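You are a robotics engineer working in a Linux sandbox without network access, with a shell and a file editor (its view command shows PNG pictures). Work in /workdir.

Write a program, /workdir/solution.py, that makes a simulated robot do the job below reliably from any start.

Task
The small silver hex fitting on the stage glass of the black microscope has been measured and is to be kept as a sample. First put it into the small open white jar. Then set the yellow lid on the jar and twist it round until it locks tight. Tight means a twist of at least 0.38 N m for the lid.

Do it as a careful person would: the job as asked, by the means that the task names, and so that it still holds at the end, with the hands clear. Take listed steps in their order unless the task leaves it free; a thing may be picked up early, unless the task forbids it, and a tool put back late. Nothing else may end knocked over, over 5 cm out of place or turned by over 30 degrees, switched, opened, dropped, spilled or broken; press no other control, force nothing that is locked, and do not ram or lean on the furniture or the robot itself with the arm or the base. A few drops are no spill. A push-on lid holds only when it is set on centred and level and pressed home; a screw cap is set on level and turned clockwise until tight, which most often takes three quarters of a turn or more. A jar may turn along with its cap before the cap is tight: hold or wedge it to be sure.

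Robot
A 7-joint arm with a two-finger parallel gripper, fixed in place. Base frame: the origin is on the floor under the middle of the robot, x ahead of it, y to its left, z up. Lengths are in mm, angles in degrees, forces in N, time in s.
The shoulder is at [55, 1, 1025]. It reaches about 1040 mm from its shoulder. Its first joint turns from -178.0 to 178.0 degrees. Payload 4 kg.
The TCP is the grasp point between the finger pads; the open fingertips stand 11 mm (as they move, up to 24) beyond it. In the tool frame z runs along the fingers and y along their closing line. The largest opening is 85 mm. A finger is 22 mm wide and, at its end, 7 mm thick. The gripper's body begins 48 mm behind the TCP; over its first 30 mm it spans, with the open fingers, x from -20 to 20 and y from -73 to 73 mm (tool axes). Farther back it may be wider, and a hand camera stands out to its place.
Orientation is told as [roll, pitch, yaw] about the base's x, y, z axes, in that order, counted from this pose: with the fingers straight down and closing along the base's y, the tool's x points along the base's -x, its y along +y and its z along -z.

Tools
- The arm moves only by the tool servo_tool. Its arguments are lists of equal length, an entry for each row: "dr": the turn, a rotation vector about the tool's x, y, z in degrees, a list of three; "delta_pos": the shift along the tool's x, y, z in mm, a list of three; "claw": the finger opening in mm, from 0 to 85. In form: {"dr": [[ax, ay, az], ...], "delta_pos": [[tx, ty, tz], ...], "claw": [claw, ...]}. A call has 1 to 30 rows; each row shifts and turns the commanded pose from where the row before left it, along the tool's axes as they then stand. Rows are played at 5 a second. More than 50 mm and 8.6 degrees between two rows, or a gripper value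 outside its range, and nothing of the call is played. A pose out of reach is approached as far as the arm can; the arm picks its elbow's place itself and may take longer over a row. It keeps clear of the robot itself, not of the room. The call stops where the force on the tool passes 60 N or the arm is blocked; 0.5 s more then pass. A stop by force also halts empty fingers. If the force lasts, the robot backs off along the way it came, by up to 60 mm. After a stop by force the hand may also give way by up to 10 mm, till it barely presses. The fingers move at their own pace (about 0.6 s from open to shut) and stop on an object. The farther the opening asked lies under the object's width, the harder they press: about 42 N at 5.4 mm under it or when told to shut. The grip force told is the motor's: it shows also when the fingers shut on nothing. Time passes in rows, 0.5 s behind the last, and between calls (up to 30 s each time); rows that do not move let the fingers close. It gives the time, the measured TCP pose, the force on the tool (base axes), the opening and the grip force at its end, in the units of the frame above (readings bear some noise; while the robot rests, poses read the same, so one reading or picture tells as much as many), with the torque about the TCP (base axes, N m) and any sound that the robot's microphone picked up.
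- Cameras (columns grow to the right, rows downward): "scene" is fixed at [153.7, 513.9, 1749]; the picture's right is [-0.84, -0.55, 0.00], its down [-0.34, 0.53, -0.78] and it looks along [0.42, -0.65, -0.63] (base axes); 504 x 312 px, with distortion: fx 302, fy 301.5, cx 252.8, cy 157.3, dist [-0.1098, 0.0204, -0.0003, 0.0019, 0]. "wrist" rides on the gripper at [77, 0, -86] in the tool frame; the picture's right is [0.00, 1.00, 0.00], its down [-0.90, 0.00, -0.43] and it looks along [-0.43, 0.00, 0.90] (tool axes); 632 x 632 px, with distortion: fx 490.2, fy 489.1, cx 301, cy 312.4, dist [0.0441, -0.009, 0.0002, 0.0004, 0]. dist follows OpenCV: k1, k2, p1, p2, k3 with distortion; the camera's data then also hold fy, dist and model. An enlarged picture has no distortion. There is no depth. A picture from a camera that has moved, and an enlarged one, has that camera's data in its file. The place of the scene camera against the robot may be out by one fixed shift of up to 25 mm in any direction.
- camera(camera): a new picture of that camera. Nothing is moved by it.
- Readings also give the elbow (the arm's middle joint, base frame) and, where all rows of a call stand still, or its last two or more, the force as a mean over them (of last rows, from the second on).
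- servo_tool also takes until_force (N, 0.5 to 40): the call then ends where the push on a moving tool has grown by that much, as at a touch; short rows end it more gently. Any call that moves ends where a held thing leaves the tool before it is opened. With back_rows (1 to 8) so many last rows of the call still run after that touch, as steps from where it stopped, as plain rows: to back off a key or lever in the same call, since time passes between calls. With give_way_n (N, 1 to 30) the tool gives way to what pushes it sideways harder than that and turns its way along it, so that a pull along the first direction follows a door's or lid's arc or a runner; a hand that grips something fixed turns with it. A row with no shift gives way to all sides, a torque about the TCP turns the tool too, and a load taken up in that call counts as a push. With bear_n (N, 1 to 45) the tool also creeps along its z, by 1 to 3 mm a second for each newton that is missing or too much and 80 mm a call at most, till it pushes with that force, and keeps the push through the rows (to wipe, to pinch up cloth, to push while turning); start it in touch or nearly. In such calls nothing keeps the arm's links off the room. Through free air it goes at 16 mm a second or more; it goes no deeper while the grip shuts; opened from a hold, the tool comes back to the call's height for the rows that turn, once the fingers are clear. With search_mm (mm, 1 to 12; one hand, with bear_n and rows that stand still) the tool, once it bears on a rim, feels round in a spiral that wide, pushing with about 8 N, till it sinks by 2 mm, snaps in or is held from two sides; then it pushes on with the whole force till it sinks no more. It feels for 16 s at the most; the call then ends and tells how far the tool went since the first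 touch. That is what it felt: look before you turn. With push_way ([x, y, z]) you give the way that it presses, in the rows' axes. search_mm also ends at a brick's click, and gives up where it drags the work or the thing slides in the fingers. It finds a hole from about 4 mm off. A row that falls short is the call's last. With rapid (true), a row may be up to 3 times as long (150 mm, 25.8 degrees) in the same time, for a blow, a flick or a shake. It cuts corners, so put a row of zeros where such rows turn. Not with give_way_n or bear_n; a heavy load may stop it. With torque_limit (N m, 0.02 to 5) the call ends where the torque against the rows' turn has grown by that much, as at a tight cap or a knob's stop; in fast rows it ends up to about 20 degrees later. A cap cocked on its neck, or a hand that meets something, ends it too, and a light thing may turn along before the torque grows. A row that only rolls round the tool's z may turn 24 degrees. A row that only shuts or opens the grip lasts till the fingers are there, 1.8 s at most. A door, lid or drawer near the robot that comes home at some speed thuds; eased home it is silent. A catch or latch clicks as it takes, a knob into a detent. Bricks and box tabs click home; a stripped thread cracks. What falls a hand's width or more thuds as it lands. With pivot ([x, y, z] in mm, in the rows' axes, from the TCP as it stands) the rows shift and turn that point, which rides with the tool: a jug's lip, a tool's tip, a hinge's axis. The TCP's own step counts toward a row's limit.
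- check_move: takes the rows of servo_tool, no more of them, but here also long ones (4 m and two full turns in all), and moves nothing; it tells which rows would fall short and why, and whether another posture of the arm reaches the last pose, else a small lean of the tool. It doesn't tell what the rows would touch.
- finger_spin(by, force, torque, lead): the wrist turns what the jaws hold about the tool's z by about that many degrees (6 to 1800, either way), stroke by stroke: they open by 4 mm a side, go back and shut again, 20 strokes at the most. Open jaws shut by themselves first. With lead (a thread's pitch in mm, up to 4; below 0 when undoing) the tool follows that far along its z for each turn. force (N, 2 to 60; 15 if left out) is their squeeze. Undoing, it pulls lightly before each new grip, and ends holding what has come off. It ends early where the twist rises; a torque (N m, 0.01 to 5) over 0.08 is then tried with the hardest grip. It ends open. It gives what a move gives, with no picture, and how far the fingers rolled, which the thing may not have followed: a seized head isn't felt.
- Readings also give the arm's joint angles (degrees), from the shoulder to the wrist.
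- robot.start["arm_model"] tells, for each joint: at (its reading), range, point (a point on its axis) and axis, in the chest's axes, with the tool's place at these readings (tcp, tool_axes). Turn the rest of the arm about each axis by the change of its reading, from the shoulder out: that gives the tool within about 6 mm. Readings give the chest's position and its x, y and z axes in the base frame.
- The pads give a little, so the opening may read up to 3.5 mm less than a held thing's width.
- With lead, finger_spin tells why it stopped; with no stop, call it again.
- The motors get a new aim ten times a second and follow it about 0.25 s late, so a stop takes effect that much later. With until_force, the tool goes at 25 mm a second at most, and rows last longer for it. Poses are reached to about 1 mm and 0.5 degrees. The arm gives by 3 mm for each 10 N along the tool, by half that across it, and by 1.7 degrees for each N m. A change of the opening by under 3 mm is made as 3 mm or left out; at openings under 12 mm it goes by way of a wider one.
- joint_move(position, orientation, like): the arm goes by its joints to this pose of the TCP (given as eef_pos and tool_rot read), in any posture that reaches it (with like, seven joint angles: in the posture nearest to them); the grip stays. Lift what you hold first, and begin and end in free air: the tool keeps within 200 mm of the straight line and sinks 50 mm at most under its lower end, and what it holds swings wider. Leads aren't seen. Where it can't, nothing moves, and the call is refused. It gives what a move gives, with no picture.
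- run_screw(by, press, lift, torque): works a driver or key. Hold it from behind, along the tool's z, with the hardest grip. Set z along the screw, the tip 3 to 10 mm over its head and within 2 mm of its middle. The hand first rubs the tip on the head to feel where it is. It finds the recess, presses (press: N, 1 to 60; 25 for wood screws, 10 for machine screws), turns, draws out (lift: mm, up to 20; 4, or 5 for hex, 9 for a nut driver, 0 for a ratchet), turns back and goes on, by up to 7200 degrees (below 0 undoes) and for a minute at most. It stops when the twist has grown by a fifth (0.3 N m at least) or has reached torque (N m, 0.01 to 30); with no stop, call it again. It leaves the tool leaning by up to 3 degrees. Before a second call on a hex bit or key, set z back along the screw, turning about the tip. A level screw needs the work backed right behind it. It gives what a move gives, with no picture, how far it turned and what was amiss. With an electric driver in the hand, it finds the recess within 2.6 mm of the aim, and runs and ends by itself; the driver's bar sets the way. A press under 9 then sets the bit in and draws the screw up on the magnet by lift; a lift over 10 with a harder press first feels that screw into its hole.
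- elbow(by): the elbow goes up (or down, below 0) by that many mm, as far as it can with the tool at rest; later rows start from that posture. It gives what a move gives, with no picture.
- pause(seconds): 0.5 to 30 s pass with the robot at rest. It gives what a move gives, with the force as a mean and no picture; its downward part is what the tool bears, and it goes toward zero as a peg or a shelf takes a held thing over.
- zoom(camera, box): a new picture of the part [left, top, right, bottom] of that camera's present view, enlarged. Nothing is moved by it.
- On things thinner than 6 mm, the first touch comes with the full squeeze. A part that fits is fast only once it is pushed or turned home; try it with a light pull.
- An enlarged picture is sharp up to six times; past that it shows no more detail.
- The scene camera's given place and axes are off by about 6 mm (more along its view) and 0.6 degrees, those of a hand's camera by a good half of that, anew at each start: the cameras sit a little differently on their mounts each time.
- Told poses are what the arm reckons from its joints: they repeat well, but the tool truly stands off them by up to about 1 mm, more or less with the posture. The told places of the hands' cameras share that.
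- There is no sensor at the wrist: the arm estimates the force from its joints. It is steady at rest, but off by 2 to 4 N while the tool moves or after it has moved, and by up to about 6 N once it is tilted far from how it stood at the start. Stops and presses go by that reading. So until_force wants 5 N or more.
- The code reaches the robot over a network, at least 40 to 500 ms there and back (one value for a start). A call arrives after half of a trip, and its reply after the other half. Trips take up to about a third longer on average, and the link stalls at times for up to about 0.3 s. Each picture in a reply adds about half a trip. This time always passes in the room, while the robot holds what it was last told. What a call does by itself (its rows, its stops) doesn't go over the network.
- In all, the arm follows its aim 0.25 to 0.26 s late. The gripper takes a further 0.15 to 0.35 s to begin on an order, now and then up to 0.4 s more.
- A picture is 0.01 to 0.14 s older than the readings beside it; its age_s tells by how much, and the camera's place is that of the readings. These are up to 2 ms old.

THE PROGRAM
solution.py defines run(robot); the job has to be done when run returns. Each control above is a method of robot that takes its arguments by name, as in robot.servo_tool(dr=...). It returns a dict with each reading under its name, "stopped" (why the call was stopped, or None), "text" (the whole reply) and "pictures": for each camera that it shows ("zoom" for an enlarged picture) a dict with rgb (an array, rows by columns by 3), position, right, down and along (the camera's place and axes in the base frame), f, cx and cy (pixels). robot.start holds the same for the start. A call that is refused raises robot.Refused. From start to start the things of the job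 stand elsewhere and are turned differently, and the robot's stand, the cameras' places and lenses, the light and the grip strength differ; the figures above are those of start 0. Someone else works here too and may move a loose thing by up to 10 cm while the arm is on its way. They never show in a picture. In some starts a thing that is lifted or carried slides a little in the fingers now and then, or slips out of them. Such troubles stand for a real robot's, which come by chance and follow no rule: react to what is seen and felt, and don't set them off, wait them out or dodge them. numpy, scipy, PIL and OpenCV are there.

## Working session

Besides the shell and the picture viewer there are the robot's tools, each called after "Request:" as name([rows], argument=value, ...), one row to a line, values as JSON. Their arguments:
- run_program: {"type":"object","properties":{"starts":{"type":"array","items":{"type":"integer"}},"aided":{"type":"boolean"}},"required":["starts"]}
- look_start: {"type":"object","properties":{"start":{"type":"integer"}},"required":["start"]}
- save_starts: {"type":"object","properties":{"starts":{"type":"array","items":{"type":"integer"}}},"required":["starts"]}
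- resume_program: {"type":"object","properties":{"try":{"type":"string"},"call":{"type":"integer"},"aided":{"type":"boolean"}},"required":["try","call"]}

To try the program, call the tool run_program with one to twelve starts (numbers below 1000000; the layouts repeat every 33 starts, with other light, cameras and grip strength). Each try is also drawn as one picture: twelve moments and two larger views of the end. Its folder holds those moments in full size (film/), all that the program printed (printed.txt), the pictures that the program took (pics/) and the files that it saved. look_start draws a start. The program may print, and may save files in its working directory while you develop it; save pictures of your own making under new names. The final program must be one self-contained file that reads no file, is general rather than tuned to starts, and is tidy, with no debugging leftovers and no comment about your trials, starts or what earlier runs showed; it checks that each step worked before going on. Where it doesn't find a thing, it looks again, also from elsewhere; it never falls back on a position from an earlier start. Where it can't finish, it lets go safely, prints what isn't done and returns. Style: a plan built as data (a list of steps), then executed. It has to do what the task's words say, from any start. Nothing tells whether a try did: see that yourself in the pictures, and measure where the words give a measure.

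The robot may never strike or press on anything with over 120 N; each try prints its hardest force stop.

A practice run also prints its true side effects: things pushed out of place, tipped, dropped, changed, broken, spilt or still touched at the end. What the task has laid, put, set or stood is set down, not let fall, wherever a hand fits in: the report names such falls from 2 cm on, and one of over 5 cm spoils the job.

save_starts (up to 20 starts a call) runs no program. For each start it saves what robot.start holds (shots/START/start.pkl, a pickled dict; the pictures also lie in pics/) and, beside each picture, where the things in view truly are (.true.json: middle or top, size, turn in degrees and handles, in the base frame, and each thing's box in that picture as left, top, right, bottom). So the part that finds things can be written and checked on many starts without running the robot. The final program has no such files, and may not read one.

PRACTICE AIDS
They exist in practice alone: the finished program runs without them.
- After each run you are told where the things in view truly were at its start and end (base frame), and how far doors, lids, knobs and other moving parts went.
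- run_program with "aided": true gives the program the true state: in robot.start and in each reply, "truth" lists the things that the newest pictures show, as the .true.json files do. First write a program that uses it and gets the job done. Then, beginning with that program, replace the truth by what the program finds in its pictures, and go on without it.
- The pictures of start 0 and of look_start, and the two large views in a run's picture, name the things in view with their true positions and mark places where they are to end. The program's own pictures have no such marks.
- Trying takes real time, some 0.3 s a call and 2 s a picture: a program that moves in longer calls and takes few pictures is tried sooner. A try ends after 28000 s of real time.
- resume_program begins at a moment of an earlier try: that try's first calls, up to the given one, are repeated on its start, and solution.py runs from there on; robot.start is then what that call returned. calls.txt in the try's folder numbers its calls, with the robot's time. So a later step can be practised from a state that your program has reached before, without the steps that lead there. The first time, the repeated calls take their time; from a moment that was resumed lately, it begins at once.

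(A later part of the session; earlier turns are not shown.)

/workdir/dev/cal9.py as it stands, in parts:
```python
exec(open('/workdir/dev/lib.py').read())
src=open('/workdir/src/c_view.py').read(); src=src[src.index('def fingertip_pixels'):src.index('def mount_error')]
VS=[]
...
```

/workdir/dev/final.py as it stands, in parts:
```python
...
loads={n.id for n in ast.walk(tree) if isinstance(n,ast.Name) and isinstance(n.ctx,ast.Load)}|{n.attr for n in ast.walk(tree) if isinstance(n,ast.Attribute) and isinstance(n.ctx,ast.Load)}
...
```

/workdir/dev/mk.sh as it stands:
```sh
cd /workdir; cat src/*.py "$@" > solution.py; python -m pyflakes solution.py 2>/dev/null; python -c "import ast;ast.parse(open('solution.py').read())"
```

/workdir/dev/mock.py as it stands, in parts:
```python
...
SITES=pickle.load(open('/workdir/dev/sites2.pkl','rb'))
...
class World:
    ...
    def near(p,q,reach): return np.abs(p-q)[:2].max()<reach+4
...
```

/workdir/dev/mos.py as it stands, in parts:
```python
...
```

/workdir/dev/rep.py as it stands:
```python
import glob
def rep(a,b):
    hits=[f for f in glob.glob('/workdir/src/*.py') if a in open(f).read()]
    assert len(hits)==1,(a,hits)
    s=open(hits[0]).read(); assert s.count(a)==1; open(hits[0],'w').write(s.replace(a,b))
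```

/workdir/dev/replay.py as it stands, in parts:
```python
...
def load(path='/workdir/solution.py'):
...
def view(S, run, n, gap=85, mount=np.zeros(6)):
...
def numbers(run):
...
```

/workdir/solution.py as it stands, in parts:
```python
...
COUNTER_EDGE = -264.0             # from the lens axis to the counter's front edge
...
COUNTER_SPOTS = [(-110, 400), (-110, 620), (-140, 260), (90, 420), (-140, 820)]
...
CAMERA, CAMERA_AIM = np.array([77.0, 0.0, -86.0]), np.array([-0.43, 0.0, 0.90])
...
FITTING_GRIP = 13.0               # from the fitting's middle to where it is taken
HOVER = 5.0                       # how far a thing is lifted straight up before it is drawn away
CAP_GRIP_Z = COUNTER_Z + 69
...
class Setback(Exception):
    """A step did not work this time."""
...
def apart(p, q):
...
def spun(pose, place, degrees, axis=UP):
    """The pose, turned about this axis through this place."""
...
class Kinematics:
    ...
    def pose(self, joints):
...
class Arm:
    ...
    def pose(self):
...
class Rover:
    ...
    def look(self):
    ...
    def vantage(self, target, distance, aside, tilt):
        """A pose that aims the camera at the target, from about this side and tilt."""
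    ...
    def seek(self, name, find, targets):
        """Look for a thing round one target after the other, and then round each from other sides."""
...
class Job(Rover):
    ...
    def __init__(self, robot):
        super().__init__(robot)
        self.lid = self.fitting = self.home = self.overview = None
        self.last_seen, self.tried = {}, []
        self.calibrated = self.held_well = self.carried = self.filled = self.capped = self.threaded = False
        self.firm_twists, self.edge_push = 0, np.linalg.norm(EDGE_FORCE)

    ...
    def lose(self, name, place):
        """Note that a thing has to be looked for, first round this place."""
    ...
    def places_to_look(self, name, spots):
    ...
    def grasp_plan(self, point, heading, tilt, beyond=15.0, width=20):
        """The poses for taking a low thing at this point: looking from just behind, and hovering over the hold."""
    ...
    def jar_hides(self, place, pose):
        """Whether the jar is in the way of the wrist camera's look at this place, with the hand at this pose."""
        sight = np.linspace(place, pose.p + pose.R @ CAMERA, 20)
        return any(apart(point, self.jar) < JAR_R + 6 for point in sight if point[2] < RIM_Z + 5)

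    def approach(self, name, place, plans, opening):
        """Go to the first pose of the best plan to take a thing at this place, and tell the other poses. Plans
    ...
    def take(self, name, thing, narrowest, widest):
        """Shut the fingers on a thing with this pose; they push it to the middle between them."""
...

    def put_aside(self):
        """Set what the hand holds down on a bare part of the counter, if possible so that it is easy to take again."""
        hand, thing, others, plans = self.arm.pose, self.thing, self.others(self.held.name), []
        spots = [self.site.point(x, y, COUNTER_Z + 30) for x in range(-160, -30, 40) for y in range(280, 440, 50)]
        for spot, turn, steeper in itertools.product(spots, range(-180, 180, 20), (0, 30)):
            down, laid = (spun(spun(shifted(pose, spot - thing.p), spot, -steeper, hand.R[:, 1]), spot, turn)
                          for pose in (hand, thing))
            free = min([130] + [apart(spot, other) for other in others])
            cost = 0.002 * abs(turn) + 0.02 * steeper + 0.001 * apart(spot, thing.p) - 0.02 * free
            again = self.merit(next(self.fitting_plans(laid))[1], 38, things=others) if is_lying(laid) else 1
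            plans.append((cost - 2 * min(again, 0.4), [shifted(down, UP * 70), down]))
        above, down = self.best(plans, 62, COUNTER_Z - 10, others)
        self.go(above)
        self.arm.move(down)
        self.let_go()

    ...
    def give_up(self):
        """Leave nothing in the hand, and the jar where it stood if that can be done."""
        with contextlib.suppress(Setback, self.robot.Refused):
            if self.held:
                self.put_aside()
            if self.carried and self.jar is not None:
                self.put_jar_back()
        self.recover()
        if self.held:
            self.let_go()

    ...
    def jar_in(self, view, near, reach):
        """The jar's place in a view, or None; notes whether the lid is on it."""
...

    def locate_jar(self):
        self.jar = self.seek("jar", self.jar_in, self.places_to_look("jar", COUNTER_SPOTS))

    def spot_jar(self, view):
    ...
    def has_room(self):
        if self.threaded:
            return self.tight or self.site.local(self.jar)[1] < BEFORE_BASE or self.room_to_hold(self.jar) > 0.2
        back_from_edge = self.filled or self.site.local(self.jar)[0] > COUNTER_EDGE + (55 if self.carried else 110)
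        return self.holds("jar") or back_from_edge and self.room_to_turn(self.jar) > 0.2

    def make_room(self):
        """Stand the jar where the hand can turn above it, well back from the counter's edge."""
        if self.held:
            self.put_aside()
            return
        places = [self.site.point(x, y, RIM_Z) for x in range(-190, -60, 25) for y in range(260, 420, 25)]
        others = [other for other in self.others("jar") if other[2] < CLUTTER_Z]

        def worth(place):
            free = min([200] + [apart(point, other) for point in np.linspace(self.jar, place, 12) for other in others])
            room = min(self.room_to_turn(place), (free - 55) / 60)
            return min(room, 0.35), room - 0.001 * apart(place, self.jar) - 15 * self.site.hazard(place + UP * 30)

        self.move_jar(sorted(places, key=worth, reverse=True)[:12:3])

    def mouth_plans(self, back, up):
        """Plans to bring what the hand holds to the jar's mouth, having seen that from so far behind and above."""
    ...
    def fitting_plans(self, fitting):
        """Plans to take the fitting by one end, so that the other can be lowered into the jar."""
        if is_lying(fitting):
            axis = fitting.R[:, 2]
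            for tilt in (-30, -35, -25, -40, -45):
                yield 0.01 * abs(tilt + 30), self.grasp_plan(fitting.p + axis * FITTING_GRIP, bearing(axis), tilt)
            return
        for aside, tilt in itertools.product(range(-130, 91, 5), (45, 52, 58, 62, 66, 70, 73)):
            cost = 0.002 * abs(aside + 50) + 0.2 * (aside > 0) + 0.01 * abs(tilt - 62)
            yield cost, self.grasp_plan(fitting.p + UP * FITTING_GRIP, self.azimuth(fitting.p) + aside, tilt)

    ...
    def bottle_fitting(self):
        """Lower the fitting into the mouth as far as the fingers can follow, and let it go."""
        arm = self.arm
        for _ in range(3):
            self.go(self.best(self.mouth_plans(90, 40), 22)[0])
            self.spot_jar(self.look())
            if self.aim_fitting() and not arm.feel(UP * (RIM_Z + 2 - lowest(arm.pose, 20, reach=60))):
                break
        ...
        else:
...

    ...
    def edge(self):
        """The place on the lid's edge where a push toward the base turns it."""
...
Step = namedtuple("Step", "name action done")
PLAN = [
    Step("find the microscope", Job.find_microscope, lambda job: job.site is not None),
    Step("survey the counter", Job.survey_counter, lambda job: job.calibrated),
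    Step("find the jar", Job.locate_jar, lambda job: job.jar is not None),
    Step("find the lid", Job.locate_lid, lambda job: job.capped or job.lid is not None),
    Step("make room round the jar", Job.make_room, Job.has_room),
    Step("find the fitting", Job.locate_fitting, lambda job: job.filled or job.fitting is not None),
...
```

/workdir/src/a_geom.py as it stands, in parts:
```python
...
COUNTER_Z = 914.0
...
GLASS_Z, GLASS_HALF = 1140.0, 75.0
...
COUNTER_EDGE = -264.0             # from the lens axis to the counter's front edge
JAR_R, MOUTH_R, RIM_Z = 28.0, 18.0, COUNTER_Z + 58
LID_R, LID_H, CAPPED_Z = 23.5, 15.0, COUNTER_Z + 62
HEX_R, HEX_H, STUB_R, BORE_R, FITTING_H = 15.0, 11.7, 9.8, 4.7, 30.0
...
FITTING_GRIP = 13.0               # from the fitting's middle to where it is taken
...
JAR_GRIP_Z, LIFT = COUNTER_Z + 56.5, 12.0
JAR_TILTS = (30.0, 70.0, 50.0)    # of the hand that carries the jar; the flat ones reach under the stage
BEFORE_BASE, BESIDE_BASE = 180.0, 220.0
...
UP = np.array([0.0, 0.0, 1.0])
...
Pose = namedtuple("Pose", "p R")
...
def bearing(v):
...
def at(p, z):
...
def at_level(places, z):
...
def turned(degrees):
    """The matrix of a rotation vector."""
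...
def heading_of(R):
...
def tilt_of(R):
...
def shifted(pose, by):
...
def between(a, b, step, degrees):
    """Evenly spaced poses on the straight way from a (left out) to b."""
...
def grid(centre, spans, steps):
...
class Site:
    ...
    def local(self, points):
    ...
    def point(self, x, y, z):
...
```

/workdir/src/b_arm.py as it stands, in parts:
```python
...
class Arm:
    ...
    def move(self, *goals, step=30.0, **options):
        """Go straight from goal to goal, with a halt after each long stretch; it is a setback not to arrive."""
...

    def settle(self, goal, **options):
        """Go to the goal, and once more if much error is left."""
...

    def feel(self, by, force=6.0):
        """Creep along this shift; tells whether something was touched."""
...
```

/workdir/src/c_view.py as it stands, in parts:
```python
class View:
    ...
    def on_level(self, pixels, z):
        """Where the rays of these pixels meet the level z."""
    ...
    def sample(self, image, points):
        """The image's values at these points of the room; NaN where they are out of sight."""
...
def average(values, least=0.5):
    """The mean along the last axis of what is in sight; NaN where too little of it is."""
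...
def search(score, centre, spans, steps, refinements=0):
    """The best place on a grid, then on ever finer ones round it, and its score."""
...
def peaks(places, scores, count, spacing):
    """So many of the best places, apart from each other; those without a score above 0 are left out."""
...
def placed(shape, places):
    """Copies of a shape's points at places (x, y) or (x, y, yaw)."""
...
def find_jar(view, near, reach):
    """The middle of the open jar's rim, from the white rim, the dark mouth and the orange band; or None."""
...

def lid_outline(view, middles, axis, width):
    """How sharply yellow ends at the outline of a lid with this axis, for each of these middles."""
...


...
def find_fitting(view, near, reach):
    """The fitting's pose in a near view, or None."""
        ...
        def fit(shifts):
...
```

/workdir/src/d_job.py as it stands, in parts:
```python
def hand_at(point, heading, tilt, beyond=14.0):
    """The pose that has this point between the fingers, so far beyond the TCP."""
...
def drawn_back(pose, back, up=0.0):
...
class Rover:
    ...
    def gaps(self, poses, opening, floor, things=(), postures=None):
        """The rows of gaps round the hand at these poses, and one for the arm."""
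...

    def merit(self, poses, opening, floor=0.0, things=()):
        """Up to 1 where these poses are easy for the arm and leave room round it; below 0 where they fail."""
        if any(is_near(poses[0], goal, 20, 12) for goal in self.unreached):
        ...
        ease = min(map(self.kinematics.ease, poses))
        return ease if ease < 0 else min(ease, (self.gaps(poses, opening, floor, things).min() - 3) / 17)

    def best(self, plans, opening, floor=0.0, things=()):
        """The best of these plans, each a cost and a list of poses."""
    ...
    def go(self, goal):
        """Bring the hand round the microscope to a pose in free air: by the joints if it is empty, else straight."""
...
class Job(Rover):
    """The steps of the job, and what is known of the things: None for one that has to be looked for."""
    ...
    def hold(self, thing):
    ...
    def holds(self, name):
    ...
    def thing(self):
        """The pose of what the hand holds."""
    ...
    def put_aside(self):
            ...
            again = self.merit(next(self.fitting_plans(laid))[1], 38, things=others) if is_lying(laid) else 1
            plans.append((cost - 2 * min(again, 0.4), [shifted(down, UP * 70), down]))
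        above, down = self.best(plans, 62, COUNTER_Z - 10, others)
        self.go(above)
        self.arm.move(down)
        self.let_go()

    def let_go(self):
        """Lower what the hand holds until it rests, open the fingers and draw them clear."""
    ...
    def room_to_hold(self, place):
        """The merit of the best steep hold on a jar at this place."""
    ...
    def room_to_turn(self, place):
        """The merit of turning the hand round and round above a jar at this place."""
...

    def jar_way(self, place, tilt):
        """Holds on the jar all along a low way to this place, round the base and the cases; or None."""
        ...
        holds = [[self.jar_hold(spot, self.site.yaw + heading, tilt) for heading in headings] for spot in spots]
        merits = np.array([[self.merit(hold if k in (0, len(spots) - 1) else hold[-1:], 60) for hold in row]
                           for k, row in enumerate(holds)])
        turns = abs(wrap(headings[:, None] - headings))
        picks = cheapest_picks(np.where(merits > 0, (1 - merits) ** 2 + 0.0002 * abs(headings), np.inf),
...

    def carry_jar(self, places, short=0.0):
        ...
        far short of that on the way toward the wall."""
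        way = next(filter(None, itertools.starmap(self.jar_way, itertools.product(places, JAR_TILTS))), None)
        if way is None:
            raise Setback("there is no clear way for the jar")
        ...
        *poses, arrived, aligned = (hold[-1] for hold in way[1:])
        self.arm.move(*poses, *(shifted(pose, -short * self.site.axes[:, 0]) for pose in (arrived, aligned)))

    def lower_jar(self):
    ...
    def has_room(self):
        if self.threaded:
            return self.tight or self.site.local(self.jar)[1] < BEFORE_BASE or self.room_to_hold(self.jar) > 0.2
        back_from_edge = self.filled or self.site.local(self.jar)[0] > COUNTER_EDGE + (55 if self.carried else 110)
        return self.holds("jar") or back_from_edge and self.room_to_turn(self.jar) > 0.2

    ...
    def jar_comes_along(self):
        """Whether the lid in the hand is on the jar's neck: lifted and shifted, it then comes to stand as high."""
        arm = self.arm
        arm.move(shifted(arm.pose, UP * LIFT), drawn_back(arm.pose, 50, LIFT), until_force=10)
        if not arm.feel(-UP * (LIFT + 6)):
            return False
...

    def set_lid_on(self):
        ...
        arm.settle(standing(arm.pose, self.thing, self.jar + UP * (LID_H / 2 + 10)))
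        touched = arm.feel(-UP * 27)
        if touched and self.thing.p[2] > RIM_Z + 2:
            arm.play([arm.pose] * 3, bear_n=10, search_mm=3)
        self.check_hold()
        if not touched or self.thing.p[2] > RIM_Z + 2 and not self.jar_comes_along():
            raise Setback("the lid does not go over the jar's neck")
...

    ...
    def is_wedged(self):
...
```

```bash
cd /workdir; ls runs | sed 's/_.*//' | uniq -c | tail -14 | tr '\n' ' '; echo; cat runs/09[0-9]_start*/printed.txt runs/10[0-2]_start*/printed.txt | grep -v "lid bore" | sed 's/row [0-9]*//; s/; the commanded.*//' | sort | uniq -c | sort -rn | cut -c1-170; grep -l "left the tool" runs/09[0-9]_start*/printed.txt runs/10[0-2]_start*/printed.txt | wc -l; ls -d runs/09[0-9]_start* runs/10[0-2]_start* | wc -l; grep -H "lid.*left the tool\|lid has slipped" runs/*/printed.txt runs/*/log.txt 2>/dev/null | cut -c1-150 | tail
```

```text
      6 089      12 090      12 091      12 092       1 093       1 094       6 095       1 096       1 097       6 098      12 099      12 100       2 101      12 102 
     78 The fitting is in the jar and the lid is tight.
     28 put the fitting into the jar: the jar is not where it was
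     20 twist the lid tight: the push on the lid's edge grew too hard
     18 put the fitting into the jar: the arm did not get there (stopped in : the held thing left the tool
     16 make room round the jar: the jar is not where it was
     14 shift the fitting to where it can be taken: the fitting is not as it was
     12 put the fitting into the jar: there is no room for the hand
     11 wedge the jar: there is no clear way for the jar
     11 find the microscope: the microscope is not to be seen
     11 find the fitting: the fitting is not to be seen
     10 take the fitting: the arm did not get there (stopped in : the held thing left the tool
      8 take the fitting: the fitting is not as it was
      8 find the jar: the jar is not to be seen
      6 make room round the jar: the fingers did not shut on the jar
      5 put the fitting into the jar: the jar is not under the fitting
      4 take the fitting: the arm did not get there (stopped in : the force on the tool changed by as much as was asked
      4 shift the fitting to where it can be taken: the fingers did not shut on the fitting
      4 make room round the jar: the arm did not get there (stopped in : the held thing left the tool
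      3 shift the fitting to where it can be taken: the arm did not get there (stopped in : the held thing left the tool
      3 Not done: find the fitting; shift the fitting to where it can be taken; take the fitting; put the fitting into the jar; take the lid; set the lid on the jar; run 
      2 wedge the jar: the arm did not get there (stopped in : the held thing left the tool
      2 set the lid on the jar: the jar is not where it was
      2 put the fitting into the jar: the fitting does not go through the jar's mouth
      2 Not done: find the jar; find the lid; make room round the jar; find the fitting; shift the fitting to where it can be taken; take the fitting; put the fitting int
      1 wedge the jar: the jar does not meet the base
      1 take the lid: the lid is not where it was
      1 set the lid on the jar: the lid does not go over the jar's neck
      1 set the lid on the jar: the arm did not get there (stopped in : the held thing left the tool
      1 make room round the jar: the jar has slipped from the fingers
      1 gap after shutting 38.2 22.0 [547.9, 299.8, 944.7]
      1 find the microscope: it found no way there; nothing moved
      1 Not done: wedge the jar; twist the lid tight; put the jar back.
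      1 Not done: put the fitting into the jar; take the lid; set the lid on the jar; run the lid down its thread; wedge the jar; twist the lid tight; put the jar back.
      1 Not done: find the microscope; survey the counter; find the jar; find the lid; make room round the jar; find the fitting; shift the fitting to where it can be tak
      1 34.7 [541.3, 309.7, 965.8] None
      1 0.0 [544.3, 306.2, 958.5] stopped in : the force on the tool changed by as much as was asked
      1 0.0 [540.5, 310.3, 966.1] stopped in : the held thing left the tool
      1 0.0 [533.8, 320.0, 986.9] None
      1 0.0 [533.6, 320.8, 987.6] None
22
90
runs/095_start179/printed.txt:set the lid on the jar: the arm did not get there (stopped in row 5: the held thing left the tool; the commanded pose is
```

```bash
cd /workdir; cp -r src dev/src_v102; cat > dev/e30.py <<'E'
exec(open('/workdir/dev/rep.py').read())
# margins and jar ways
rep('''    def merit(self, poses, opening, floor=0.0, things=()):
        """Up to 1 where these poses are easy for the arm and leave room round it; below 0 where they fail."""''',
'''    def merit(self, poses, opening, floor=0.0, things=(), margin=3.0):
        """Up to 1 where these poses are easy for the arm and leave room round it; below 0 where they fail."""''')
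rep("(self.gaps(poses, opening, floor, things).min() - 3) / 17)", "(self.gaps(poses, opening, floor, things).min() - margin) / 17)")
rep("JAR_TILTS = (30.0, 70.0, 50.0)    # of the hand that carries the jar; the flat ones reach under the stage",
    "JAR_TILTS = (30, 70, 50, 40, 60)  # of the hand that carries the jar; the flat ones reach under the stage")
rep("    def jar_way(self, place, tilt):", "    def jar_way(self, margin, place, tilt):")
rep('''        merits = np.array([[self.merit(hold if k in (0, len(spots) - 1) else hold[-1:], 60) for hold in row]
                           for k, row in enumerate(holds)])
''', '''        merits = np.full((len(spots), len(headings)), -1.0)
        for k in (0, -1, *range(1, len(spots) - 1)):
            merits[k] = [self.merit(hold[-1:] if k > 0 else hold, 60, margin=margin) for hold in holds[k]]
            if merits[k].max() <= 0:
                return None
''')
rep("        way = next(filter(None, itertools.starmap(self.jar_way, itertools.product(places, JAR_TILTS))), None)\n",
    "        ways = itertools.starmap(self.jar_way, itertools.product((3.0, 0.2), places, JAR_TILTS))\n        way = next(filter(None, ways), None)\n")
rep('''        self.arm.move(*poses, *(shifted(pose, -short * self.site.axes[:, 0]) for pose in (arrived, aligned)))
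''', '''        self.arm.glide(*poses, *(shifted(pose, -short * self.site.axes[:, 0]) for pose in (arrived, aligned)))
''')
rep('''    def settle(self, goal, **options):''', '''    def glide(self, *goals):
        """Go slowly and without a halt, so that a thing that slips out is not flung or pushed over."""
        self.move(*(pose for a, b in zip((self.pose,) + goals, goals) for pose in between(a, b, 9.0, 4.0)))

    def settle(self, goal, **options):''')
rep("            return self.tight or self.site.local(self.jar)[1] < BEFORE_BASE or self.room_to_hold(self.jar) > 0.2\n",
    "            return self.tight or self.is_wedged() or self.room_to_hold(self.jar) > 0.2\n")
# lid
rep('''        arm.move(shifted(arm.pose, UP * LIFT), drawn_back(arm.pose, 50, LIFT), until_force=10)
        if not arm.feel(-UP * (LIFT + 6)):''', '''        arm.move(shifted(arm.pose, UP * LIFT), drawn_back(arm.pose, 55, LIFT), until_force=10)
        if not arm.feel(-UP * 2 * LIFT):''')
rep('''        touched = arm.feel(-UP * 27)
''', '''        touched = arm.feel(-UP * 38)
''')
rep('''        if not touched or self.thing.p[2] > RIM_Z + 2 and not self.jar_comes_along():''',
    '''        if not (touched and self.thing.p[2] < RIM_Z + 2 or self.jar_comes_along()):''')
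rep('''            plans.append((cost - 2 * min(again, 0.4), [shifted(down, UP * 70), down]))
        above, down = self.best(plans, 62, COUNTER_Z - 10, others)
        self.go(above)
        self.arm.move(down)
        self.let_go()''', '''            plans.append((cost - 2 * min(again, 0.4), [shifted(down, UP * 70), down]))
        self.go(self.best(plans, 62, COUNTER_Z - 10, others)[0])
        self.let_go()''')
E
python dev/e30.py; python dev/final.py; cat > dev/q5.py <<'E'
exec(open('/workdir/dev/mock.py').read().split("if __name__")[0])
seen = {}
for s in range(33): seen.setdefault((tuple((SITES[s][0][:2] / 10).round()), round(SITES[s][1] / 5)), s)
def probe(s):
    w = World(s, 0); j = Job(w); j.site = w.site; c = Counter(); n = 0
    for x in range(-190, -20, 40):
        for y in range(260, 520, 50):
            p = j.site.point(x, y, RIM_Z)
            if j.room_to_turn(p) <= 0.2: continue
            n += 1
            for t in (45, 52, 58, 62, 66, 70, 73, 78):
                ms = (hand_at(p + UP * FITTING_GRIP, h, t) for h in range(0, 360, 10))
                c[t] += not any(j.merit([drawn_back(m, 90, 40), m], 22) > 0 for m in ms)
    return f'{s:2} of {n}: ' + ' '.join(f'{t}:{v}' for t, v in c.items() if v)
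with Pool() as p: print(' | '.join(p.map(probe, list(seen.values()), 1)))
E
timeout 300 python dev/q5.py; cat dev/lib.py | head -20
```

```text
1658 lines
 0 of 20:  |  1 of 21: 78:1 |  2 of 10:  |  3 of 22: 70:1 73:2 78:7 |  4 of 16:  |  7 of 11: 70:1 73:2 78:2 |  8 of 22:  | 10 of 21:  | 11 of 21:  | 12 of 5:  | 14 of 21:  | 17 of 19:  | 19 of 3:  | 20 of 22:  | 21 of 22: 78:1 | 22 of 20: 78:2 | 24 of 22:  | 25 of 17:  | 28 of 13:  | 29 of 22:  | 31 of 22: 
import glob,pickle,json,time,sys
exec(''.join(open(f).read() for f in sorted(glob.glob('/workdir/src/*.py'))))
np.set_printoptions(precision=2,suppress=True,linewidth=200)
sys.path.insert(0,'/workdir/dev')
from mos import mosaic
def TT(s):
    T={}
    for c in('scene','wrist'):
        for t in json.load(open(f'/workdir/shots/{s}/pics/000_{c}.true.json'))['things']: T.setdefault(t['name'],t)
    return T
def V(p,mount=np.zeros(6)):
    return View(p['pic']) if p['tag']=='scene' else View(p['pic'],Pose(*p['pose']),p['gap'],mount)
SH=np.array([60,0,1025.])
JAR='yellow-lidded specimen jar'; STAGE='measuring microscope stage'; FIT='hex fitting'
```

```bash
cd /workdir; cat > dev/q6.py <<'E'
exec(open('/workdir/dev/mock.py').read().split("if __name__")[0])
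import replay as RP
S = RP.load(); run = '102_start298'
w = World(1, 0); j = Job(w); j.site = w.site
v = RP.view(S, run, 128, 60); jar = find_jar(v, np.array([350, 470, 972.]), 60); print(jar, j.site.local(jar), j.room_to_turn(jar))
v = RP.view(S, run, 92, 38); print(v.hand.p, tilt_of(v.hand.R), heading_of(v.hand.R))
f = find_fitting(v, at(v.hand.p + 69 * v.hand.R[:, 2], GLASS_Z), 20); print(f.p, f.R[:, 2], j.site.local(f.p))
for t in (58, 62, 66, 70, 73):
    r = []
    for h in range(0, 360, 10):
        m = hand_at(jar + UP * FITTING_GRIP, h, t, 15); P = [drawn_back(m, 90, 40), shifted(m, UP * 30), m]
        r.append((round(j.merit(P, 22), 2), h))
    print(t, sorted(r)[::-1][:5])
E
python dev/q6.py
```

```text
[350.79 466.04 972.  ] [-62.34 332.52 972.  ] 1
[ 629.29  334.77 1188.46] 73.1319315338241 -39.79453766553016
[ 682.98  289.07 1155.  ] [0. 0. 1.] [  47.41  -27.51 1155.  ]
58 [(1, 20), (np.float64(0.68), 80), (np.float64(0.63), 30), (np.float64(0.5), 10), (np.float64(0.44), 40)]
62 [(np.float64(0.59), 20), (np.float64(0.44), 80), (np.float64(0.07), 10), (np.float64(0.01), 30), (np.float64(-0.0), 40)]
66 [(np.float64(0.21), 80), (np.float64(0.08), 20), (np.float64(-0.07), 40), (np.float64(-0.18), 100), (np.float64(-0.18), 90)]
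70 [(np.float64(0.01), 80), (np.float64(-0.18), 100), (np.float64(-0.18), 90), (np.float64(-0.3), 40), (np.float64(-0.36), 20)]
73 [(np.float64(-0.06), 30), (np.float64(-0.13), 80), (np.float64(-0.18), 100), (np.float64(-0.18), 90), (np.float64(-0.45), 40)]
```

```bash
cd /workdir; python dev/sheet.py 102_start299 dev/s299.png 28 110 266; sed -n 28,50p runs/102_start299/calls.txt | tr '\n' ';'; grep -n "def find_jar_below" -B3 -A3 src/*.py | head
```

```text
28 69.0 s servo_tool;29 69.2 s camera;30 72.3 s servo_tool;31 73.5 s servo_tool;32 73.7 s camera;33 77.2 s servo_tool;34 79.2 s servo_tool;35 80.1 s servo_tool;36 83.0 s servo_tool;37 84.8 s servo_tool;38 87.8 s servo_tool;39 89.7 s servo_tool;40 94.0 s joint_move;41 95.1 s servo_tool;42 95.3 s camera;43 97.8 s joint_move;44 98.9 s servo_tool;45 99.1 s camera;46 102.4 s joint_move;47 103.5 s servo_tool;48 103.7 s camera;49 107.0 s joint_move;50 108.1 s servo_tool;src/c_view.py-316-    return pose if score > 0.12 else None
src/c_view.py-317-
src/c_view.py-318-
src/c_view.py:319:def find_jar_below(view, near):
src/c_view.py-320-    """The middle of the jar's rim under what the hand holds, from the rim's near side and the band there; or None."""
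src/c_view.py-321-    front = np.array([toward(bearing(view.position - near) + a) for a in range(-60, 61, 4)])
src/c_view.py-322-
```

View /workdir/dev/s299.png

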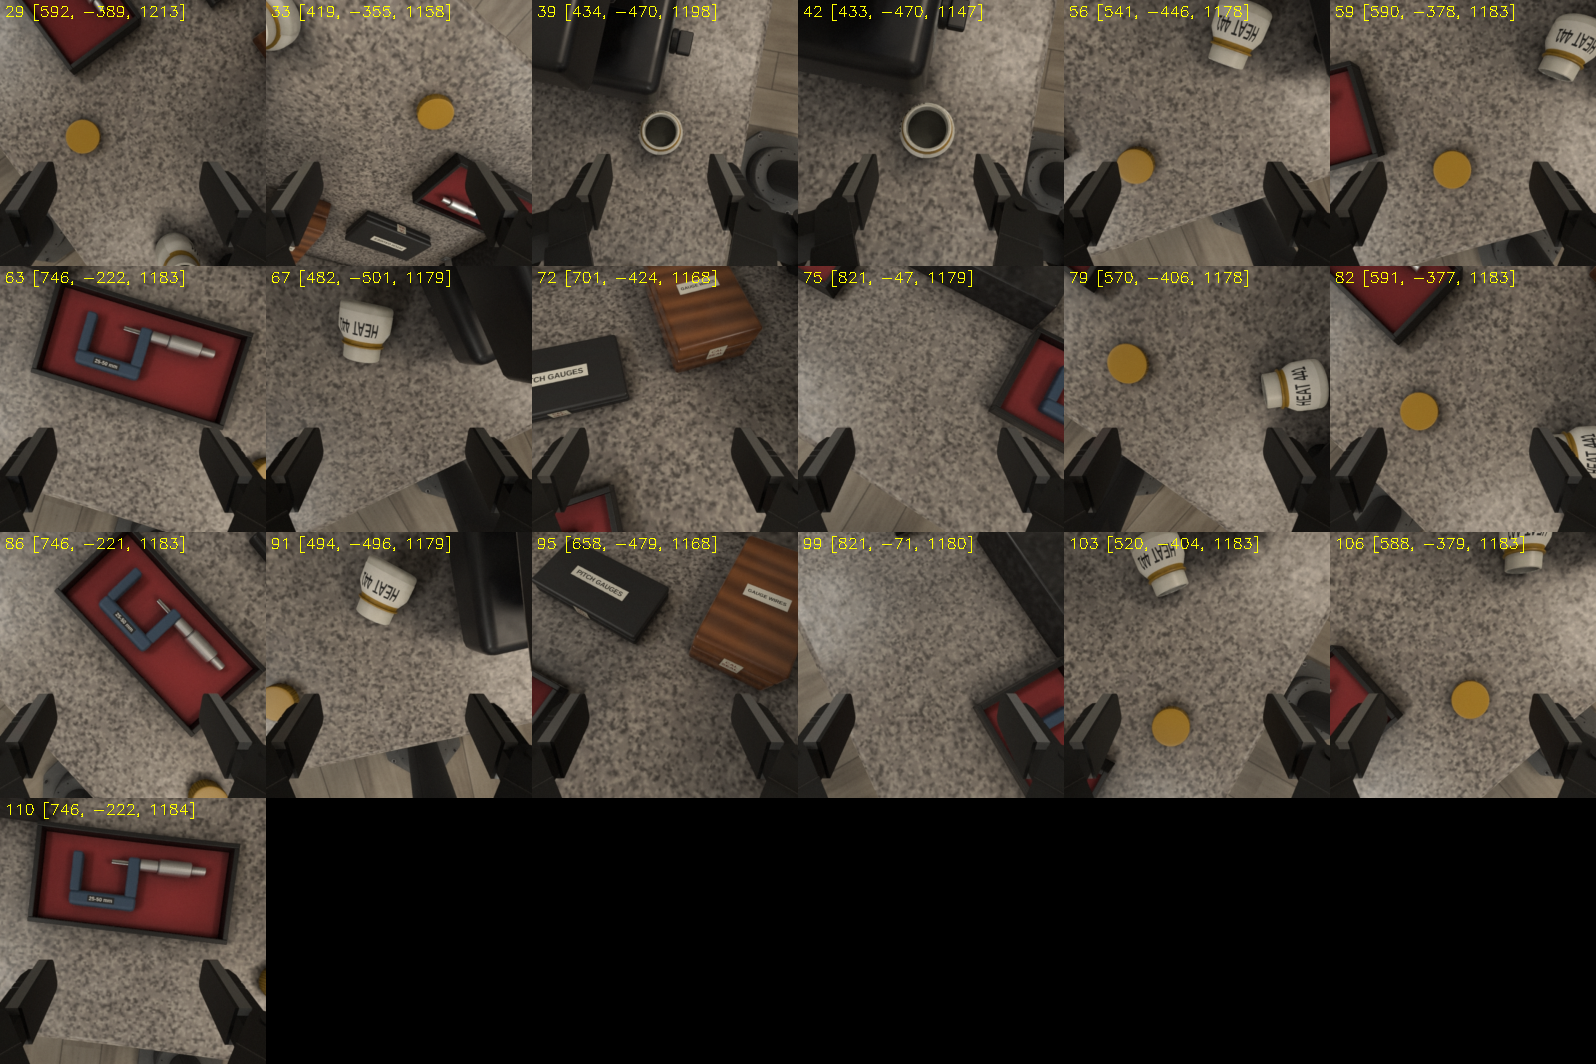

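```bash
cd /workdir; cat > dev/e31.py <<'E'
exec(open('/workdir/dev/rep.py').read())
rep('''def lid_outline(view, middles, axis, width):''', '''def find_toppled_jar(view, near, reach):
    """The pose of the middle of the jar if it lies on its side, from its band and its outline; or None."""
    level = COUNTER_Z + JAR_R - 1

    def hoop(image, places, along, radius):
        """The image's mean over the upper side of the jar, so far from its middle toward its mouth."""
        arc = [(along, radius * np.sin(a), level + radius * np.cos(a)) for a in (-0.8, -0.3, 0.3, 0.8)]
        return average(view.sample(image, placed(np.array(arc), places)), 0.7)

    def band(places):
        return hoop(view.yellow, places, 15, 22.5) - np.maximum(*(hoop(view.yellow, places, along, 26)
                                                                  for along in (7, -12)))

    def outline(places):
        heights = np.arange(7, 44, 2.5)
        radii, along = np.interp(heights, (30, 44), (JAR_R - 0.5, 22)), heights - JAR_H / 2
        axes = at_level(np.column_stack([np.cos(np.radians(places[:, 2])), np.sin(np.radians(places[:, 2]))]), 0)
        middles = at_level(places[:, :2], level)
        across = np.cross(axes, view.position - middles)
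        across = across / np.linalg.norm(across, axis=1, keepdims=True)
        spine = middles[:, None] + along[:, None] * axes[:, None]
        inside, outside = (np.hstack([view.sample(view.light, spine + side * (radii + d)[:, None] * across[:, None])
                                      for side in (-1, 1)]) for d in (-3.5, 2.5))
        return average(np.clip(inside - outside, -0.4, 0.4), 0.7)

    def likeness(places):
        return np.minimum(band(places), 0.8) + 2 * outline(places)

    places = grid((*near[:2], 0), (reach, reach, 170), (3, 3, 20)).reshape(-1, 3)
    places = places[view.sample(view.yellow, placed(np.array([(15, 0, level + 22.5)]), places))[:, 0] > 0.25]
    fits = [search(likeness, place, (3, 3, 12), (1, 1, 3), 1) for place in peaks(places, likeness(places), 3, 25)]
    place, score = max(fits, key=lambda fit: fit[1], default=(None, 0))
    view.debug = score, *(() if place is None else (band(place[None])[0], outline(place[None])[0]))
    if score < 0.8 or band(place[None])[0] < 0.3:
        return None
    return Pose(at(place, level), turned(UP * place[2]) @ turned((0, 90, 0)))


def lid_outline(view, middles, axis, width):''')
rep('''JAR_R, MOUTH_R, RIM_Z = 28.0, 18.0, COUNTER_Z + 58
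''', '''JAR_R, JAR_H, MOUTH_R = 28.0, 58.0, 18.0
RIM_Z = COUNTER_Z + JAR_H
''')
E
python dev/e31.py; python dev/final.py; cat > dev/q7.py <<'E'
exec(open('/workdir/dev/replay.py').read())
import time
from multiprocessing import Pool
S = load(); np.set_printoptions(precision=2, suppress=True)
def one(a):
    run, n = a; v = view(S, run, n); c = v.on_level(v.middle, 914)[0]
    if v.axes[2, 2] > -0.75: return None
    t = time.process_time(); r = S.find_toppled_jar(v, c, 220)
    return run, n, None if r is None else (r.p.round(0), round(S.bearing(r.R[:, 2]))), np.array(v.debug), round(time.process_time() - t, 1)
if sys.argv[1] == 'pos':
    jobs = [('102_start299', n) for n in numbers('102_start299')[8:40]] + [('102_start306', n) for n in numbers('102_start306')[-3:]]
    with Pool() as p:
        for r in p.map(one, jobs, 1):
            if r and r[3][0] > 0.3: print(*r)
else:
    runs = sorted(d.split('/')[-1] for k in ('100', '102') for d in glob.glob(f'/workdir/runs/{k}_start*') if '299' not in d and '306' not in d)
    jobs = [(r, n) for r in runs for n in numbers(r)[3:60:2]]
    with Pool() as p: R = [r for r in p.map(one, jobs, 4) if r]
    print(len(R), 'views', sum(r[2] is not None for r in R), 'false')
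    for r in sorted(R, key=lambda r: -r[3][0])[:14]: print(*r)
E
timeout 200 python dev/q7.py pos; timeout 300 python dev/q7.py neg
```

```text
unused find_toppled_jar 616
1696 lines
multiprocessing.pool.RemoteTraceback: 
"""
Traceback (most recent call last):
  File "/workdir/dev/q7.py", line 9, in one
    return run, n, None if r is None else (r.p.round(0), round(S.bearing(r.R[:, 2]))), np.array(v.debug), round(time.process_time() - t, 1)
                                                                                                ^^^^^^^
AttributeError: 'View' object has no attribute 'debug'
"""

The above exception was the direct cause of the following exception:

Traceback (most recent call last):
  File "/workdir/dev/q7.py", line 13, in <module>
    for r in p.map(one, jobs, 1):
             ~~~~~^^^^^^^^^^^^^^
AttributeError: 'View' object has no attribute 'debug'
multiprocessing.pool.RemoteTraceback: 
"""
Traceback (most recent call last):
  File "/workdir/dev/q7.py", line 9, in one
    return run, n, None if r is None else (r.p.round(0), round(S.bearing(r.R[:, 2]))), np.array(v.debug), round(time.process_time() - t, 1)
                                                                                                ^^^^^^^
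AttributeError: 'View' object has no attribute 'debug'
"""

The above exception was the direct cause of the following exception:

Traceback (most recent call last):
  File "/workdir/dev/q7.py", line 18, in <module>
    with Pool() as p: R = [r for r in p.map(one, jobs, 4) if r]
                                      ~~~~~^^^^^^^^^^^^^^
AttributeError: 'View' object has no attribute 'debug'
```

```bash
cd /workdir; cat dev/final.py | head -20; cat src/*.py > dev/cur.py; sed -i "s#S = load(); np.set_printoptions(precision=2#S = load('/workdir/dev/cur.py'); np.set_printoptions(precision=2#" dev/q7.py; timeout 200 python dev/q7.py pos 2>&1 | tail -30; timeout 300 python dev/q7.py neg 2>&1 | tail -16
```

```text
# final.py: write the clean solution.py from src and lint it
import glob,re,ast
s=''.join(open(f).read() for f in sorted(glob.glob('/workdir/src/*.py')))
s=''.join(l for l in s.splitlines(True) if '.debug' not in l and 'self.probe(' not in l)
s=s.replace('    def probe(self, *values):\n        pass\n\n','')
open('/workdir/solution.py','w').write(s)
tree=ast.parse(s)
for i,l in enumerate(s.split('\n'),1):
    if len(l)>120: print('long',i,l[:60])
    if l!=l.rstrip(): print('trailing',i)
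loads={n.id for n in ast.walk(tree) if isinstance(n,ast.Name) and isinstance(n.ctx,ast.Load)}|{n.attr for n in ast.walk(tree) if isinstance(n,ast.Attribute) and isinstance(n.ctx,ast.Load)}
for n in ast.walk(tree):
    name=n.name if isinstance(n,(ast.FunctionDef,ast.ClassDef)) else n.id if isinstance(n,ast.Name) and isinstance(n.ctx,ast.Store) else n.attr if isinstance(n,ast.Attribute) and isinstance(n.ctx,ast.Store) else (n.asname or n.name) if isinstance(n,ast.alias) else None
    if name and name not in loads and name not in('_','__','__init__','run'): print('unused',name,n.lineno)
for f in ast.walk(tree):
    if isinstance(f,ast.FunctionDef):
        L={n.id for n in ast.walk(f) if isinstance(n,ast.Name) and isinstance(n.ctx,ast.Load)}
        for n in ast.walk(f):
            v=n.id if isinstance(n,ast.Name) and isinstance(n.ctx,ast.Store) else n.arg if isinstance(n,ast.arg) else None
            if v and v not in L and v not in('_','__','self'): print('unused local',f.name,v)
102_start299 33 (array([ 553., -309.,  941.]), -118) [0.98 0.8  0.09] 0.3
102_start299 39 None [0.89 0.15 0.37] 0.2
102_start299 42 None [0.9  0.19 0.35] 0.2
102_start299 56 (array([ 523., -521.,  941.]), 93) [1.5  0.81 0.35] 0.2
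102_start299 59 (array([ 523., -521.,  941.]), 91) [1.57 0.8  0.39] 0.3
102_start299 67 (array([ 522., -522.,  941.]), 99) [1.55 0.8  0.38] 0.2
102_start299 72 None [0.64 0.11 0.27] 0.5
102_start299 79 (array([ 526., -518.,  941.]), 96) [1.54 0.77 0.38] 0.2
102_start299 82 (array([ 576., -310.,  941.]), -95) [0.89 0.78 0.05] 0.2
102_start299 86 None [0.71 0.56 0.07] 0.2
102_start299 91 (array([ 522., -522.,  941.]), 97) [1.54 0.81 0.37] 0.2
102_start299 95 None [0.73 0.38 0.18] 0.6
102_start299 103 (array([ 520., -520.,  941.]), 99) [1.55 0.8  0.38] 0.2
102_start299 106 (array([ 524., -489.,  941.]), -78) [1.06 0.78 0.14] 0.3
102_start299 113 (array([ 519., -522.,  941.]), 101) [1.53 0.81 0.37] 0.2
102_start299 117 None [0.65 0.13 0.26] 0.5
102_start299 125 (array([ 520., -520.,  941.]), 99) [1.55 0.82 0.37] 0.2
102_start299 128 (array([ 524., -489.,  941.]), -79) [1.03 0.77 0.13] 0.2
102_start299 135 (array([ 518., -522.,  941.]), 102) [1.53 0.81 0.37] 0.2
102_start299 138 None [0.63 0.11 0.26] 0.5
102_start299 145 (array([ 523., -522.,  941.]), 92) [1.51 0.82 0.35] 0.2
102_start299 149 (array([ 524., -520.,  941.]), 91) [1.57 0.81 0.38] 0.2
102_start299 155 (array([ 521., -522.,  941.]), 98) [1.54 0.8  0.37] 0.2
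102_start299 160 None [0.64 0.11 0.27] 0.5
102_start306 546 (array([581.,  85., 941.]), 153) [1.07 0.84 0.13] 0.4
102_start306 549 (array([755., 194., 941.]), 110) [0.98 0.78 0.1 ] 0.7
102_start306 552 (array([474., 546., 941.]), 44) [1.2  0.85 0.2 ] 0.4
380 views 222 false
100_start277 210 (array([651., -26., 941.]), 134) [1.45 0.94 0.33] 0.3
102_start309 209 (array([500., 382., 941.]), -89) [1.29 0.81 0.25] 0.3
102_start302 194 (array([ 578., -255.,  941.]), 89) [1.27 0.85 0.24] 0.3
100_start272 222 (array([ 531., -307.,  941.]), 89) [1.27 0.84 0.23] 0.3
100_start272 202 (array([ 530., -307.,  941.]), 89) [1.27 0.9  0.23] 0.3
100_start276 164 (array([509., 379., 941.]), -84) [1.27 0.81 0.23] 0.3
102_start309 355 (array([534.,  36., 941.]), 89) [1.26 0.85 0.23] 0.3
102_start309 285 (array([536.,  47., 941.]), 88) [1.26 0.83 0.23] 0.3
102_start305 244 (array([ 525., -302.,  941.]), 89) [1.25 0.83 0.23] 0.3
100_start276 260 (array([528.,  46., 941.]), 90) [1.25 0.8  0.23] 0.3
102_start298 31 (array([221., 425., 941.]), 141) [1.25 0.81 0.23] 0.2
100_start295 187 (array([ 483., -198.,  941.]), 88) [1.24 0.94 0.22] 0.2
100_start271 176 (array([431.,  53., 941.]), 86) [1.23 0.93 0.22] 0.3
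100_start295 147 (array([ 483., -197.,  941.]), 86) [1.23 0.96 0.22] 0.3
```

```bash
cd /workdir; cat > dev/e32.py <<'E'
import re
p='/workdir/src/c_view.py'; s=open(p).read()
a=s.index('def find_toppled_jar'); b=s.index('def lid_outline')
s=s[:a]+'''def find_toppled_jar(view, near, reach):
    """The pose of the middle of the jar if it lies on its side, from its band and its two flanks; or None."""
    level, stations = COUNTER_Z + JAR_R - 1, np.arange(-22, 15, 2.5)[:, None]
    radii = np.interp(stations, (1, 15), (JAR_R - 0.5, 22))

    def yellow(places, station, radius):
        """How yellow the jar's upper side is, so far from its middle toward its mouth."""
        arc = [(station, radius * np.sin(a), level + radius * np.cos(a)) for a in (-0.8, -0.3, 0.3, 0.8)]
        return average(view.sample(view.yellow, placed(np.array(arc), places)), 0.7)

    def flank(places, side):
        middles, spines = at_level(places[:, :2], level)[:, None], placed(stations * (1, 0, 0) + UP * level, places)
        out = side * np.cross(spines[:, -1:] - middles, view.position - middles)
        out = out / np.linalg.norm(out, axis=-1, keepdims=True)
        inside, outside = (view.sample(view.light, spines + out * (radii + d)) for d in (-3.5, 2.5))
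        return average(np.clip(inside - outside, -0.4, 0.4), 0.7)

    def likeness(places):
        band = yellow(places, 15, 22.5) - np.maximum(yellow(places, 7, 26), yellow(places, -12, 27))
        return np.minimum(band, 0.8) / 4 + np.minimum(flank(places, -1), flank(places, 1))

    places = grid((*near[:2], 0), (reach, reach, 170), (3, 3, 20)).reshape(-1, 3)
    places = places[view.sample(view.yellow, placed(np.array([(15, 0, level + 22.5)]), places))[:, 0] > 0.25]
    fits = [search(likeness, place, (3, 3, 12), (1, 1, 3), 1) for place in peaks(places, likeness(places), 3, 25)]
    place, score = max(fits, key=lambda fit: fit[1], default=(None, 0))
    view.debug = score,
    return Pose(at(place, level), turned(UP * place[2]) @ turned((0, 90, 0))) if score > 0.46 else None


'''+s[b:]
open(p,'w').write(s)
E
python dev/e32.py; cat src/*.py > dev/cur.py;  timeout 200 python dev/q7.py pos 2>&1 | tail -30; timeout 300 python dev/q7.py neg 2>&1 | tail -16
```

```text
102_start299 39 None [0.4] 0.2
102_start299 42 None [0.38] 0.2
102_start299 56 (array([ 523., -521.,  941.]), 90) [0.53] 0.2
102_start299 59 None [0.4] 0.2
102_start299 67 (array([ 522., -522.,  941.]), 98) [0.56] 0.2
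102_start299 79 (array([ 526., -518.,  941.]), 91) [0.57] 0.2
102_start299 91 (array([ 522., -522.,  941.]), 96) [0.56] 0.2
102_start299 103 (array([ 520., -520.,  941.]), 99) [0.56] 0.2
102_start299 113 (array([ 519., -522.,  941.]), 97) [0.57] 0.2
102_start299 125 (array([ 519., -519.,  941.]), 101) [0.56] 0.2
102_start299 135 (array([ 519., -522.,  941.]), 97) [0.57] 0.2
102_start299 145 (array([ 523., -521.,  941.]), 90) [0.55] 0.2
102_start299 149 None [0.38] 0.2
102_start299 155 (array([ 522., -522.,  941.]), 96) [0.56] 0.2
102_start306 552 None [0.33] 0.4
380 views 3 false
100_start277 210 (array([651., -27., 941.]), 137) [0.53] 0.3
100_start283 20 (array([ 542., -511.,  941.]), 64) [0.48] 0.3
102_start301 13 (array([725., 128., 941.]), -172) [0.47] 0.4
100_start295 68 None [0.46] 0.4
100_start267 13 None [0.46] 0.5
102_start300 13 None [0.46] 0.4
102_start305 13 None [0.45] 0.4
100_start264 74 None [0.45] 0.2
100_start286 127 None [0.45] 0.4
100_start295 36 None [0.45] 0.2
100_start265 20 None [0.45] 0.5
100_start272 13 None [0.44] 0.4
100_start267 83 None [0.44] 0.2
100_start286 83 None [0.44] 0.3
```

```bash
cd /workdir; cat > dev/e33.py <<'E'
exec(open('/workdir/dev/rep.py').read())
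rep("if score > 0.46 else None", "if score > 0.49 else None")
rep("self.lid = self.fitting = self.home = self.overview = None", "self.lid = self.fitting = self.toppled = self.home = self.overview = None")
rep('''    def put_aside(self):
        """Set what the hand holds down on a bare part of the counter, if possible so that it is easy to take again."""
''', '''    def put_aside(self, pitches=((0, 0.0), (-30, 0.6))):
        """Set what the hand holds down on a bare part of the counter, if possible so that it is easy to take again.
        It is turned about the fingers' closing line by one of these pitches, each with a cost."""
''')
rep('''        for spot, turn, steeper in itertools.product(spots, range(-180, 180, 20), (0, 30)):
            down, laid = (spun(spun(shifted(pose, spot - thing.p), spot, -steeper, hand.R[:, 1]), spot, turn)
''', '''        for spot, turn, (pitch, cost) in itertools.product(spots, range(-180, 180, 20), pitches):
            down, laid = (spun(spun(shifted(pose, spot - thing.p), spot, pitch, hand.R[:, 1]), spot, turn)
''')
rep("            cost = 0.002 * abs(turn) + 0.02 * steeper + 0.001 * apart(spot, thing.p) - 0.02 * free\n",
    "            cost += 0.002 * abs(turn) + 0.001 * apart(spot, thing.p) - 0.02 * free\n")
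rep('''    def locate_jar(self):
        self.jar = self.seek("jar", self.jar_in, self.places_to_look("jar", COUNTER_SPOTS))
''', '''    def any_jar_in(self, view, near, reach):
        """The jar's place in a view, or None; notes its pose if it has fallen over."""
        upright = self.jar_in(view, near, reach)
        self.toppled = find_toppled_jar(view, near, reach) if upright is None else None
        return at(self.toppled.p, RIM_Z) if self.toppled else upright

    def locate_jar(self):
        self.jar = self.seek("jar", self.any_jar_in, self.places_to_look("jar", COUNTER_SPOTS))

    def toppled_plans(self, jar):
        """Plans to take the jar that lies on its side by its body, best from the side of its mouth."""
        axis = jar.R[:, 2]
        for (turn, sense), lean in itertools.product(((0, -1), (180, 1)), range(-45, 46, 10)):
            cost = (lean < 20) + 0.005 * abs(lean - 35) + 0.001 * turn
            yield cost, self.grasp_plan(jar.p - axis * 6, bearing(axis) + turn, sense * lean, width=54)

    def right_jar(self):
        """Stand the fallen jar up; if the hand cannot do that from its hold, lay it down turned another way."""
        if self.held:
            self.put_aside()
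            return
        self.go(self.vantage(self.toppled.p, 210, 0, 25))
        self.jar = self.any_jar_in(self.look(), self.jar, 20)
        lying, self.toppled = self.toppled, None
        if not lying:
            raise Setback("the jar does not lie where it seemed to")
        self.filled, self.carried = self.filled and self.capped, True
        self.lose("jar", lying.p)
        hover = self.approach("jar", lying.p, self.toppled_plans(lying), 80)[0]
        self.arm.settle(shifted(hover, -UP * HOVER), until_force=8)
        self.take("jar", lying, 48, 60)
        self.arm.glide(shifted(self.arm.pose, UP * 40))
        upright = 90 * np.sign(np.cross(self.arm.pose.R[:, 1], lying.R[:, 2])[2])
        self.put_aside(((upright, 0.0), (0, 2.0)))
''')
rep('''        sight = np.linspace(place, pose.p + pose.R @ CAMERA, 20)
        return any(apart(point, self.jar) < JAR_R + 6 for point in sight if point[2] < RIM_Z + 5)''',
'''        sight = np.linspace(place, pose.p + pose.R @ CAMERA, 20)
        return self.jar is not None and any(apart(p, self.jar) < JAR_R + 6 for p in sight if p[2] < RIM_Z + 5)''')
rep('''    Step("make room round the jar",''', '''    Step("stand the jar up", Job.right_jar, lambda job: job.toppled is None),
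    Step("make room round the jar",''')
# room to fill
rep('''    def jar_way(self, margin, place, tilt):''', '''    def room_to_fill(self, place):
        """The merit of the best way to the mouth of a jar at this place, with the hand as flat as it may be."""
        mouths = [hand_at(place + UP * FITTING_GRIP, heading, FITTING_TILTS[-1]) for heading in range(0, 360, 10)]
        return max(self.merit([drawn_back(mouth, *FILLING_SIGHT), mouth], 22) for mouth in mouths)

    def jar_way(self, margin, place, tilt):''')
rep("itertools.product(range(-130, 91, 5), (45, 52, 58, 62, 66, 70, 73))", "itertools.product(range(-130, 91, 5), FITTING_TILTS)")
rep('''HOVER = 5.0 ''', '''FITTING_TILTS = (45, 52, 58, 62, 66, 70, 73)  # of the hand that takes it; the flat ones reach under the lens
FILLING_SIGHT = (90.0, 40.0)      # from so far behind and above, it is brought to the jar's mouth
HOVER = 5.0 ''')
rep("self.go(self.best(self.mouth_plans(90, 40), 22)[0])", "self.go(self.best(self.mouth_plans(*FILLING_SIGHT), 22)[0])")
rep('''        back_from_edge = self.filled or self.site.local(self.jar)[0] > COUNTER_EDGE + (55 if self.carried else 110)
        return self.holds("jar") or back_from_edge and self.room_to_turn(self.jar) > 0.2
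''', '''        back_from_edge = self.site.local(self.jar)[0] > COUNTER_EDGE + (55 if self.carried else 110)
        fit_to_fill = self.filled or back_from_edge and self.room_to_fill(self.jar) > 0
        return self.holds("jar") or fit_to_fill and self.room_to_turn(self.jar) > 0.2
''')
rep('''        """Stand the jar where the hand can turn above it, well back from the counter's edge."""''',
    '''        """Stand the jar where the hand can fill it and turn above it, well back from the counter's edge."""''')
rep("            room = min(self.room_to_turn(place), (free - 55) / 60)\n", "            room = min(self.room_to_turn(place), self.room_to_fill(place) + 0.1, (free - 55) / 60)\n")
rep('''        if self.held:
            return self.held_well
''', '''        if self.held:
            return self.held_well and any(self.merit(poses, 22) > 0 for _, poses in self.mouth_plans(*FILLING_SIGHT))
''')
E
python dev/e33.py; python dev/final.py; cat > dev/h_right.py <<'E'

_run2 = run
def run(robot):
    import base64
    if 'arm_model' not in robot.start:
        robot.start.update(pickle.loads(base64.b64decode(MODEL)))
    del PLAN[5:]
    _run2(robot)
E
python - <<'E'
import pickle, base64
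s = pickle.load(open('/workdir/shots/2/start.pkl', 'rb'))
open('/workdir/dev/h_model.py', 'w').write('\nMODEL = %r\n' % base64.b64encode(pickle.dumps({k: s[k] for k in ('arm_model', 'chest position')})))
E
sh dev/mk.sh dev/harness.py dev/h_model.py dev/h_right.py; sed -i "s/^    del PLAN\[5:\]/    del PLAN[5:]/" solution.py
```

```text
1729 lines
```

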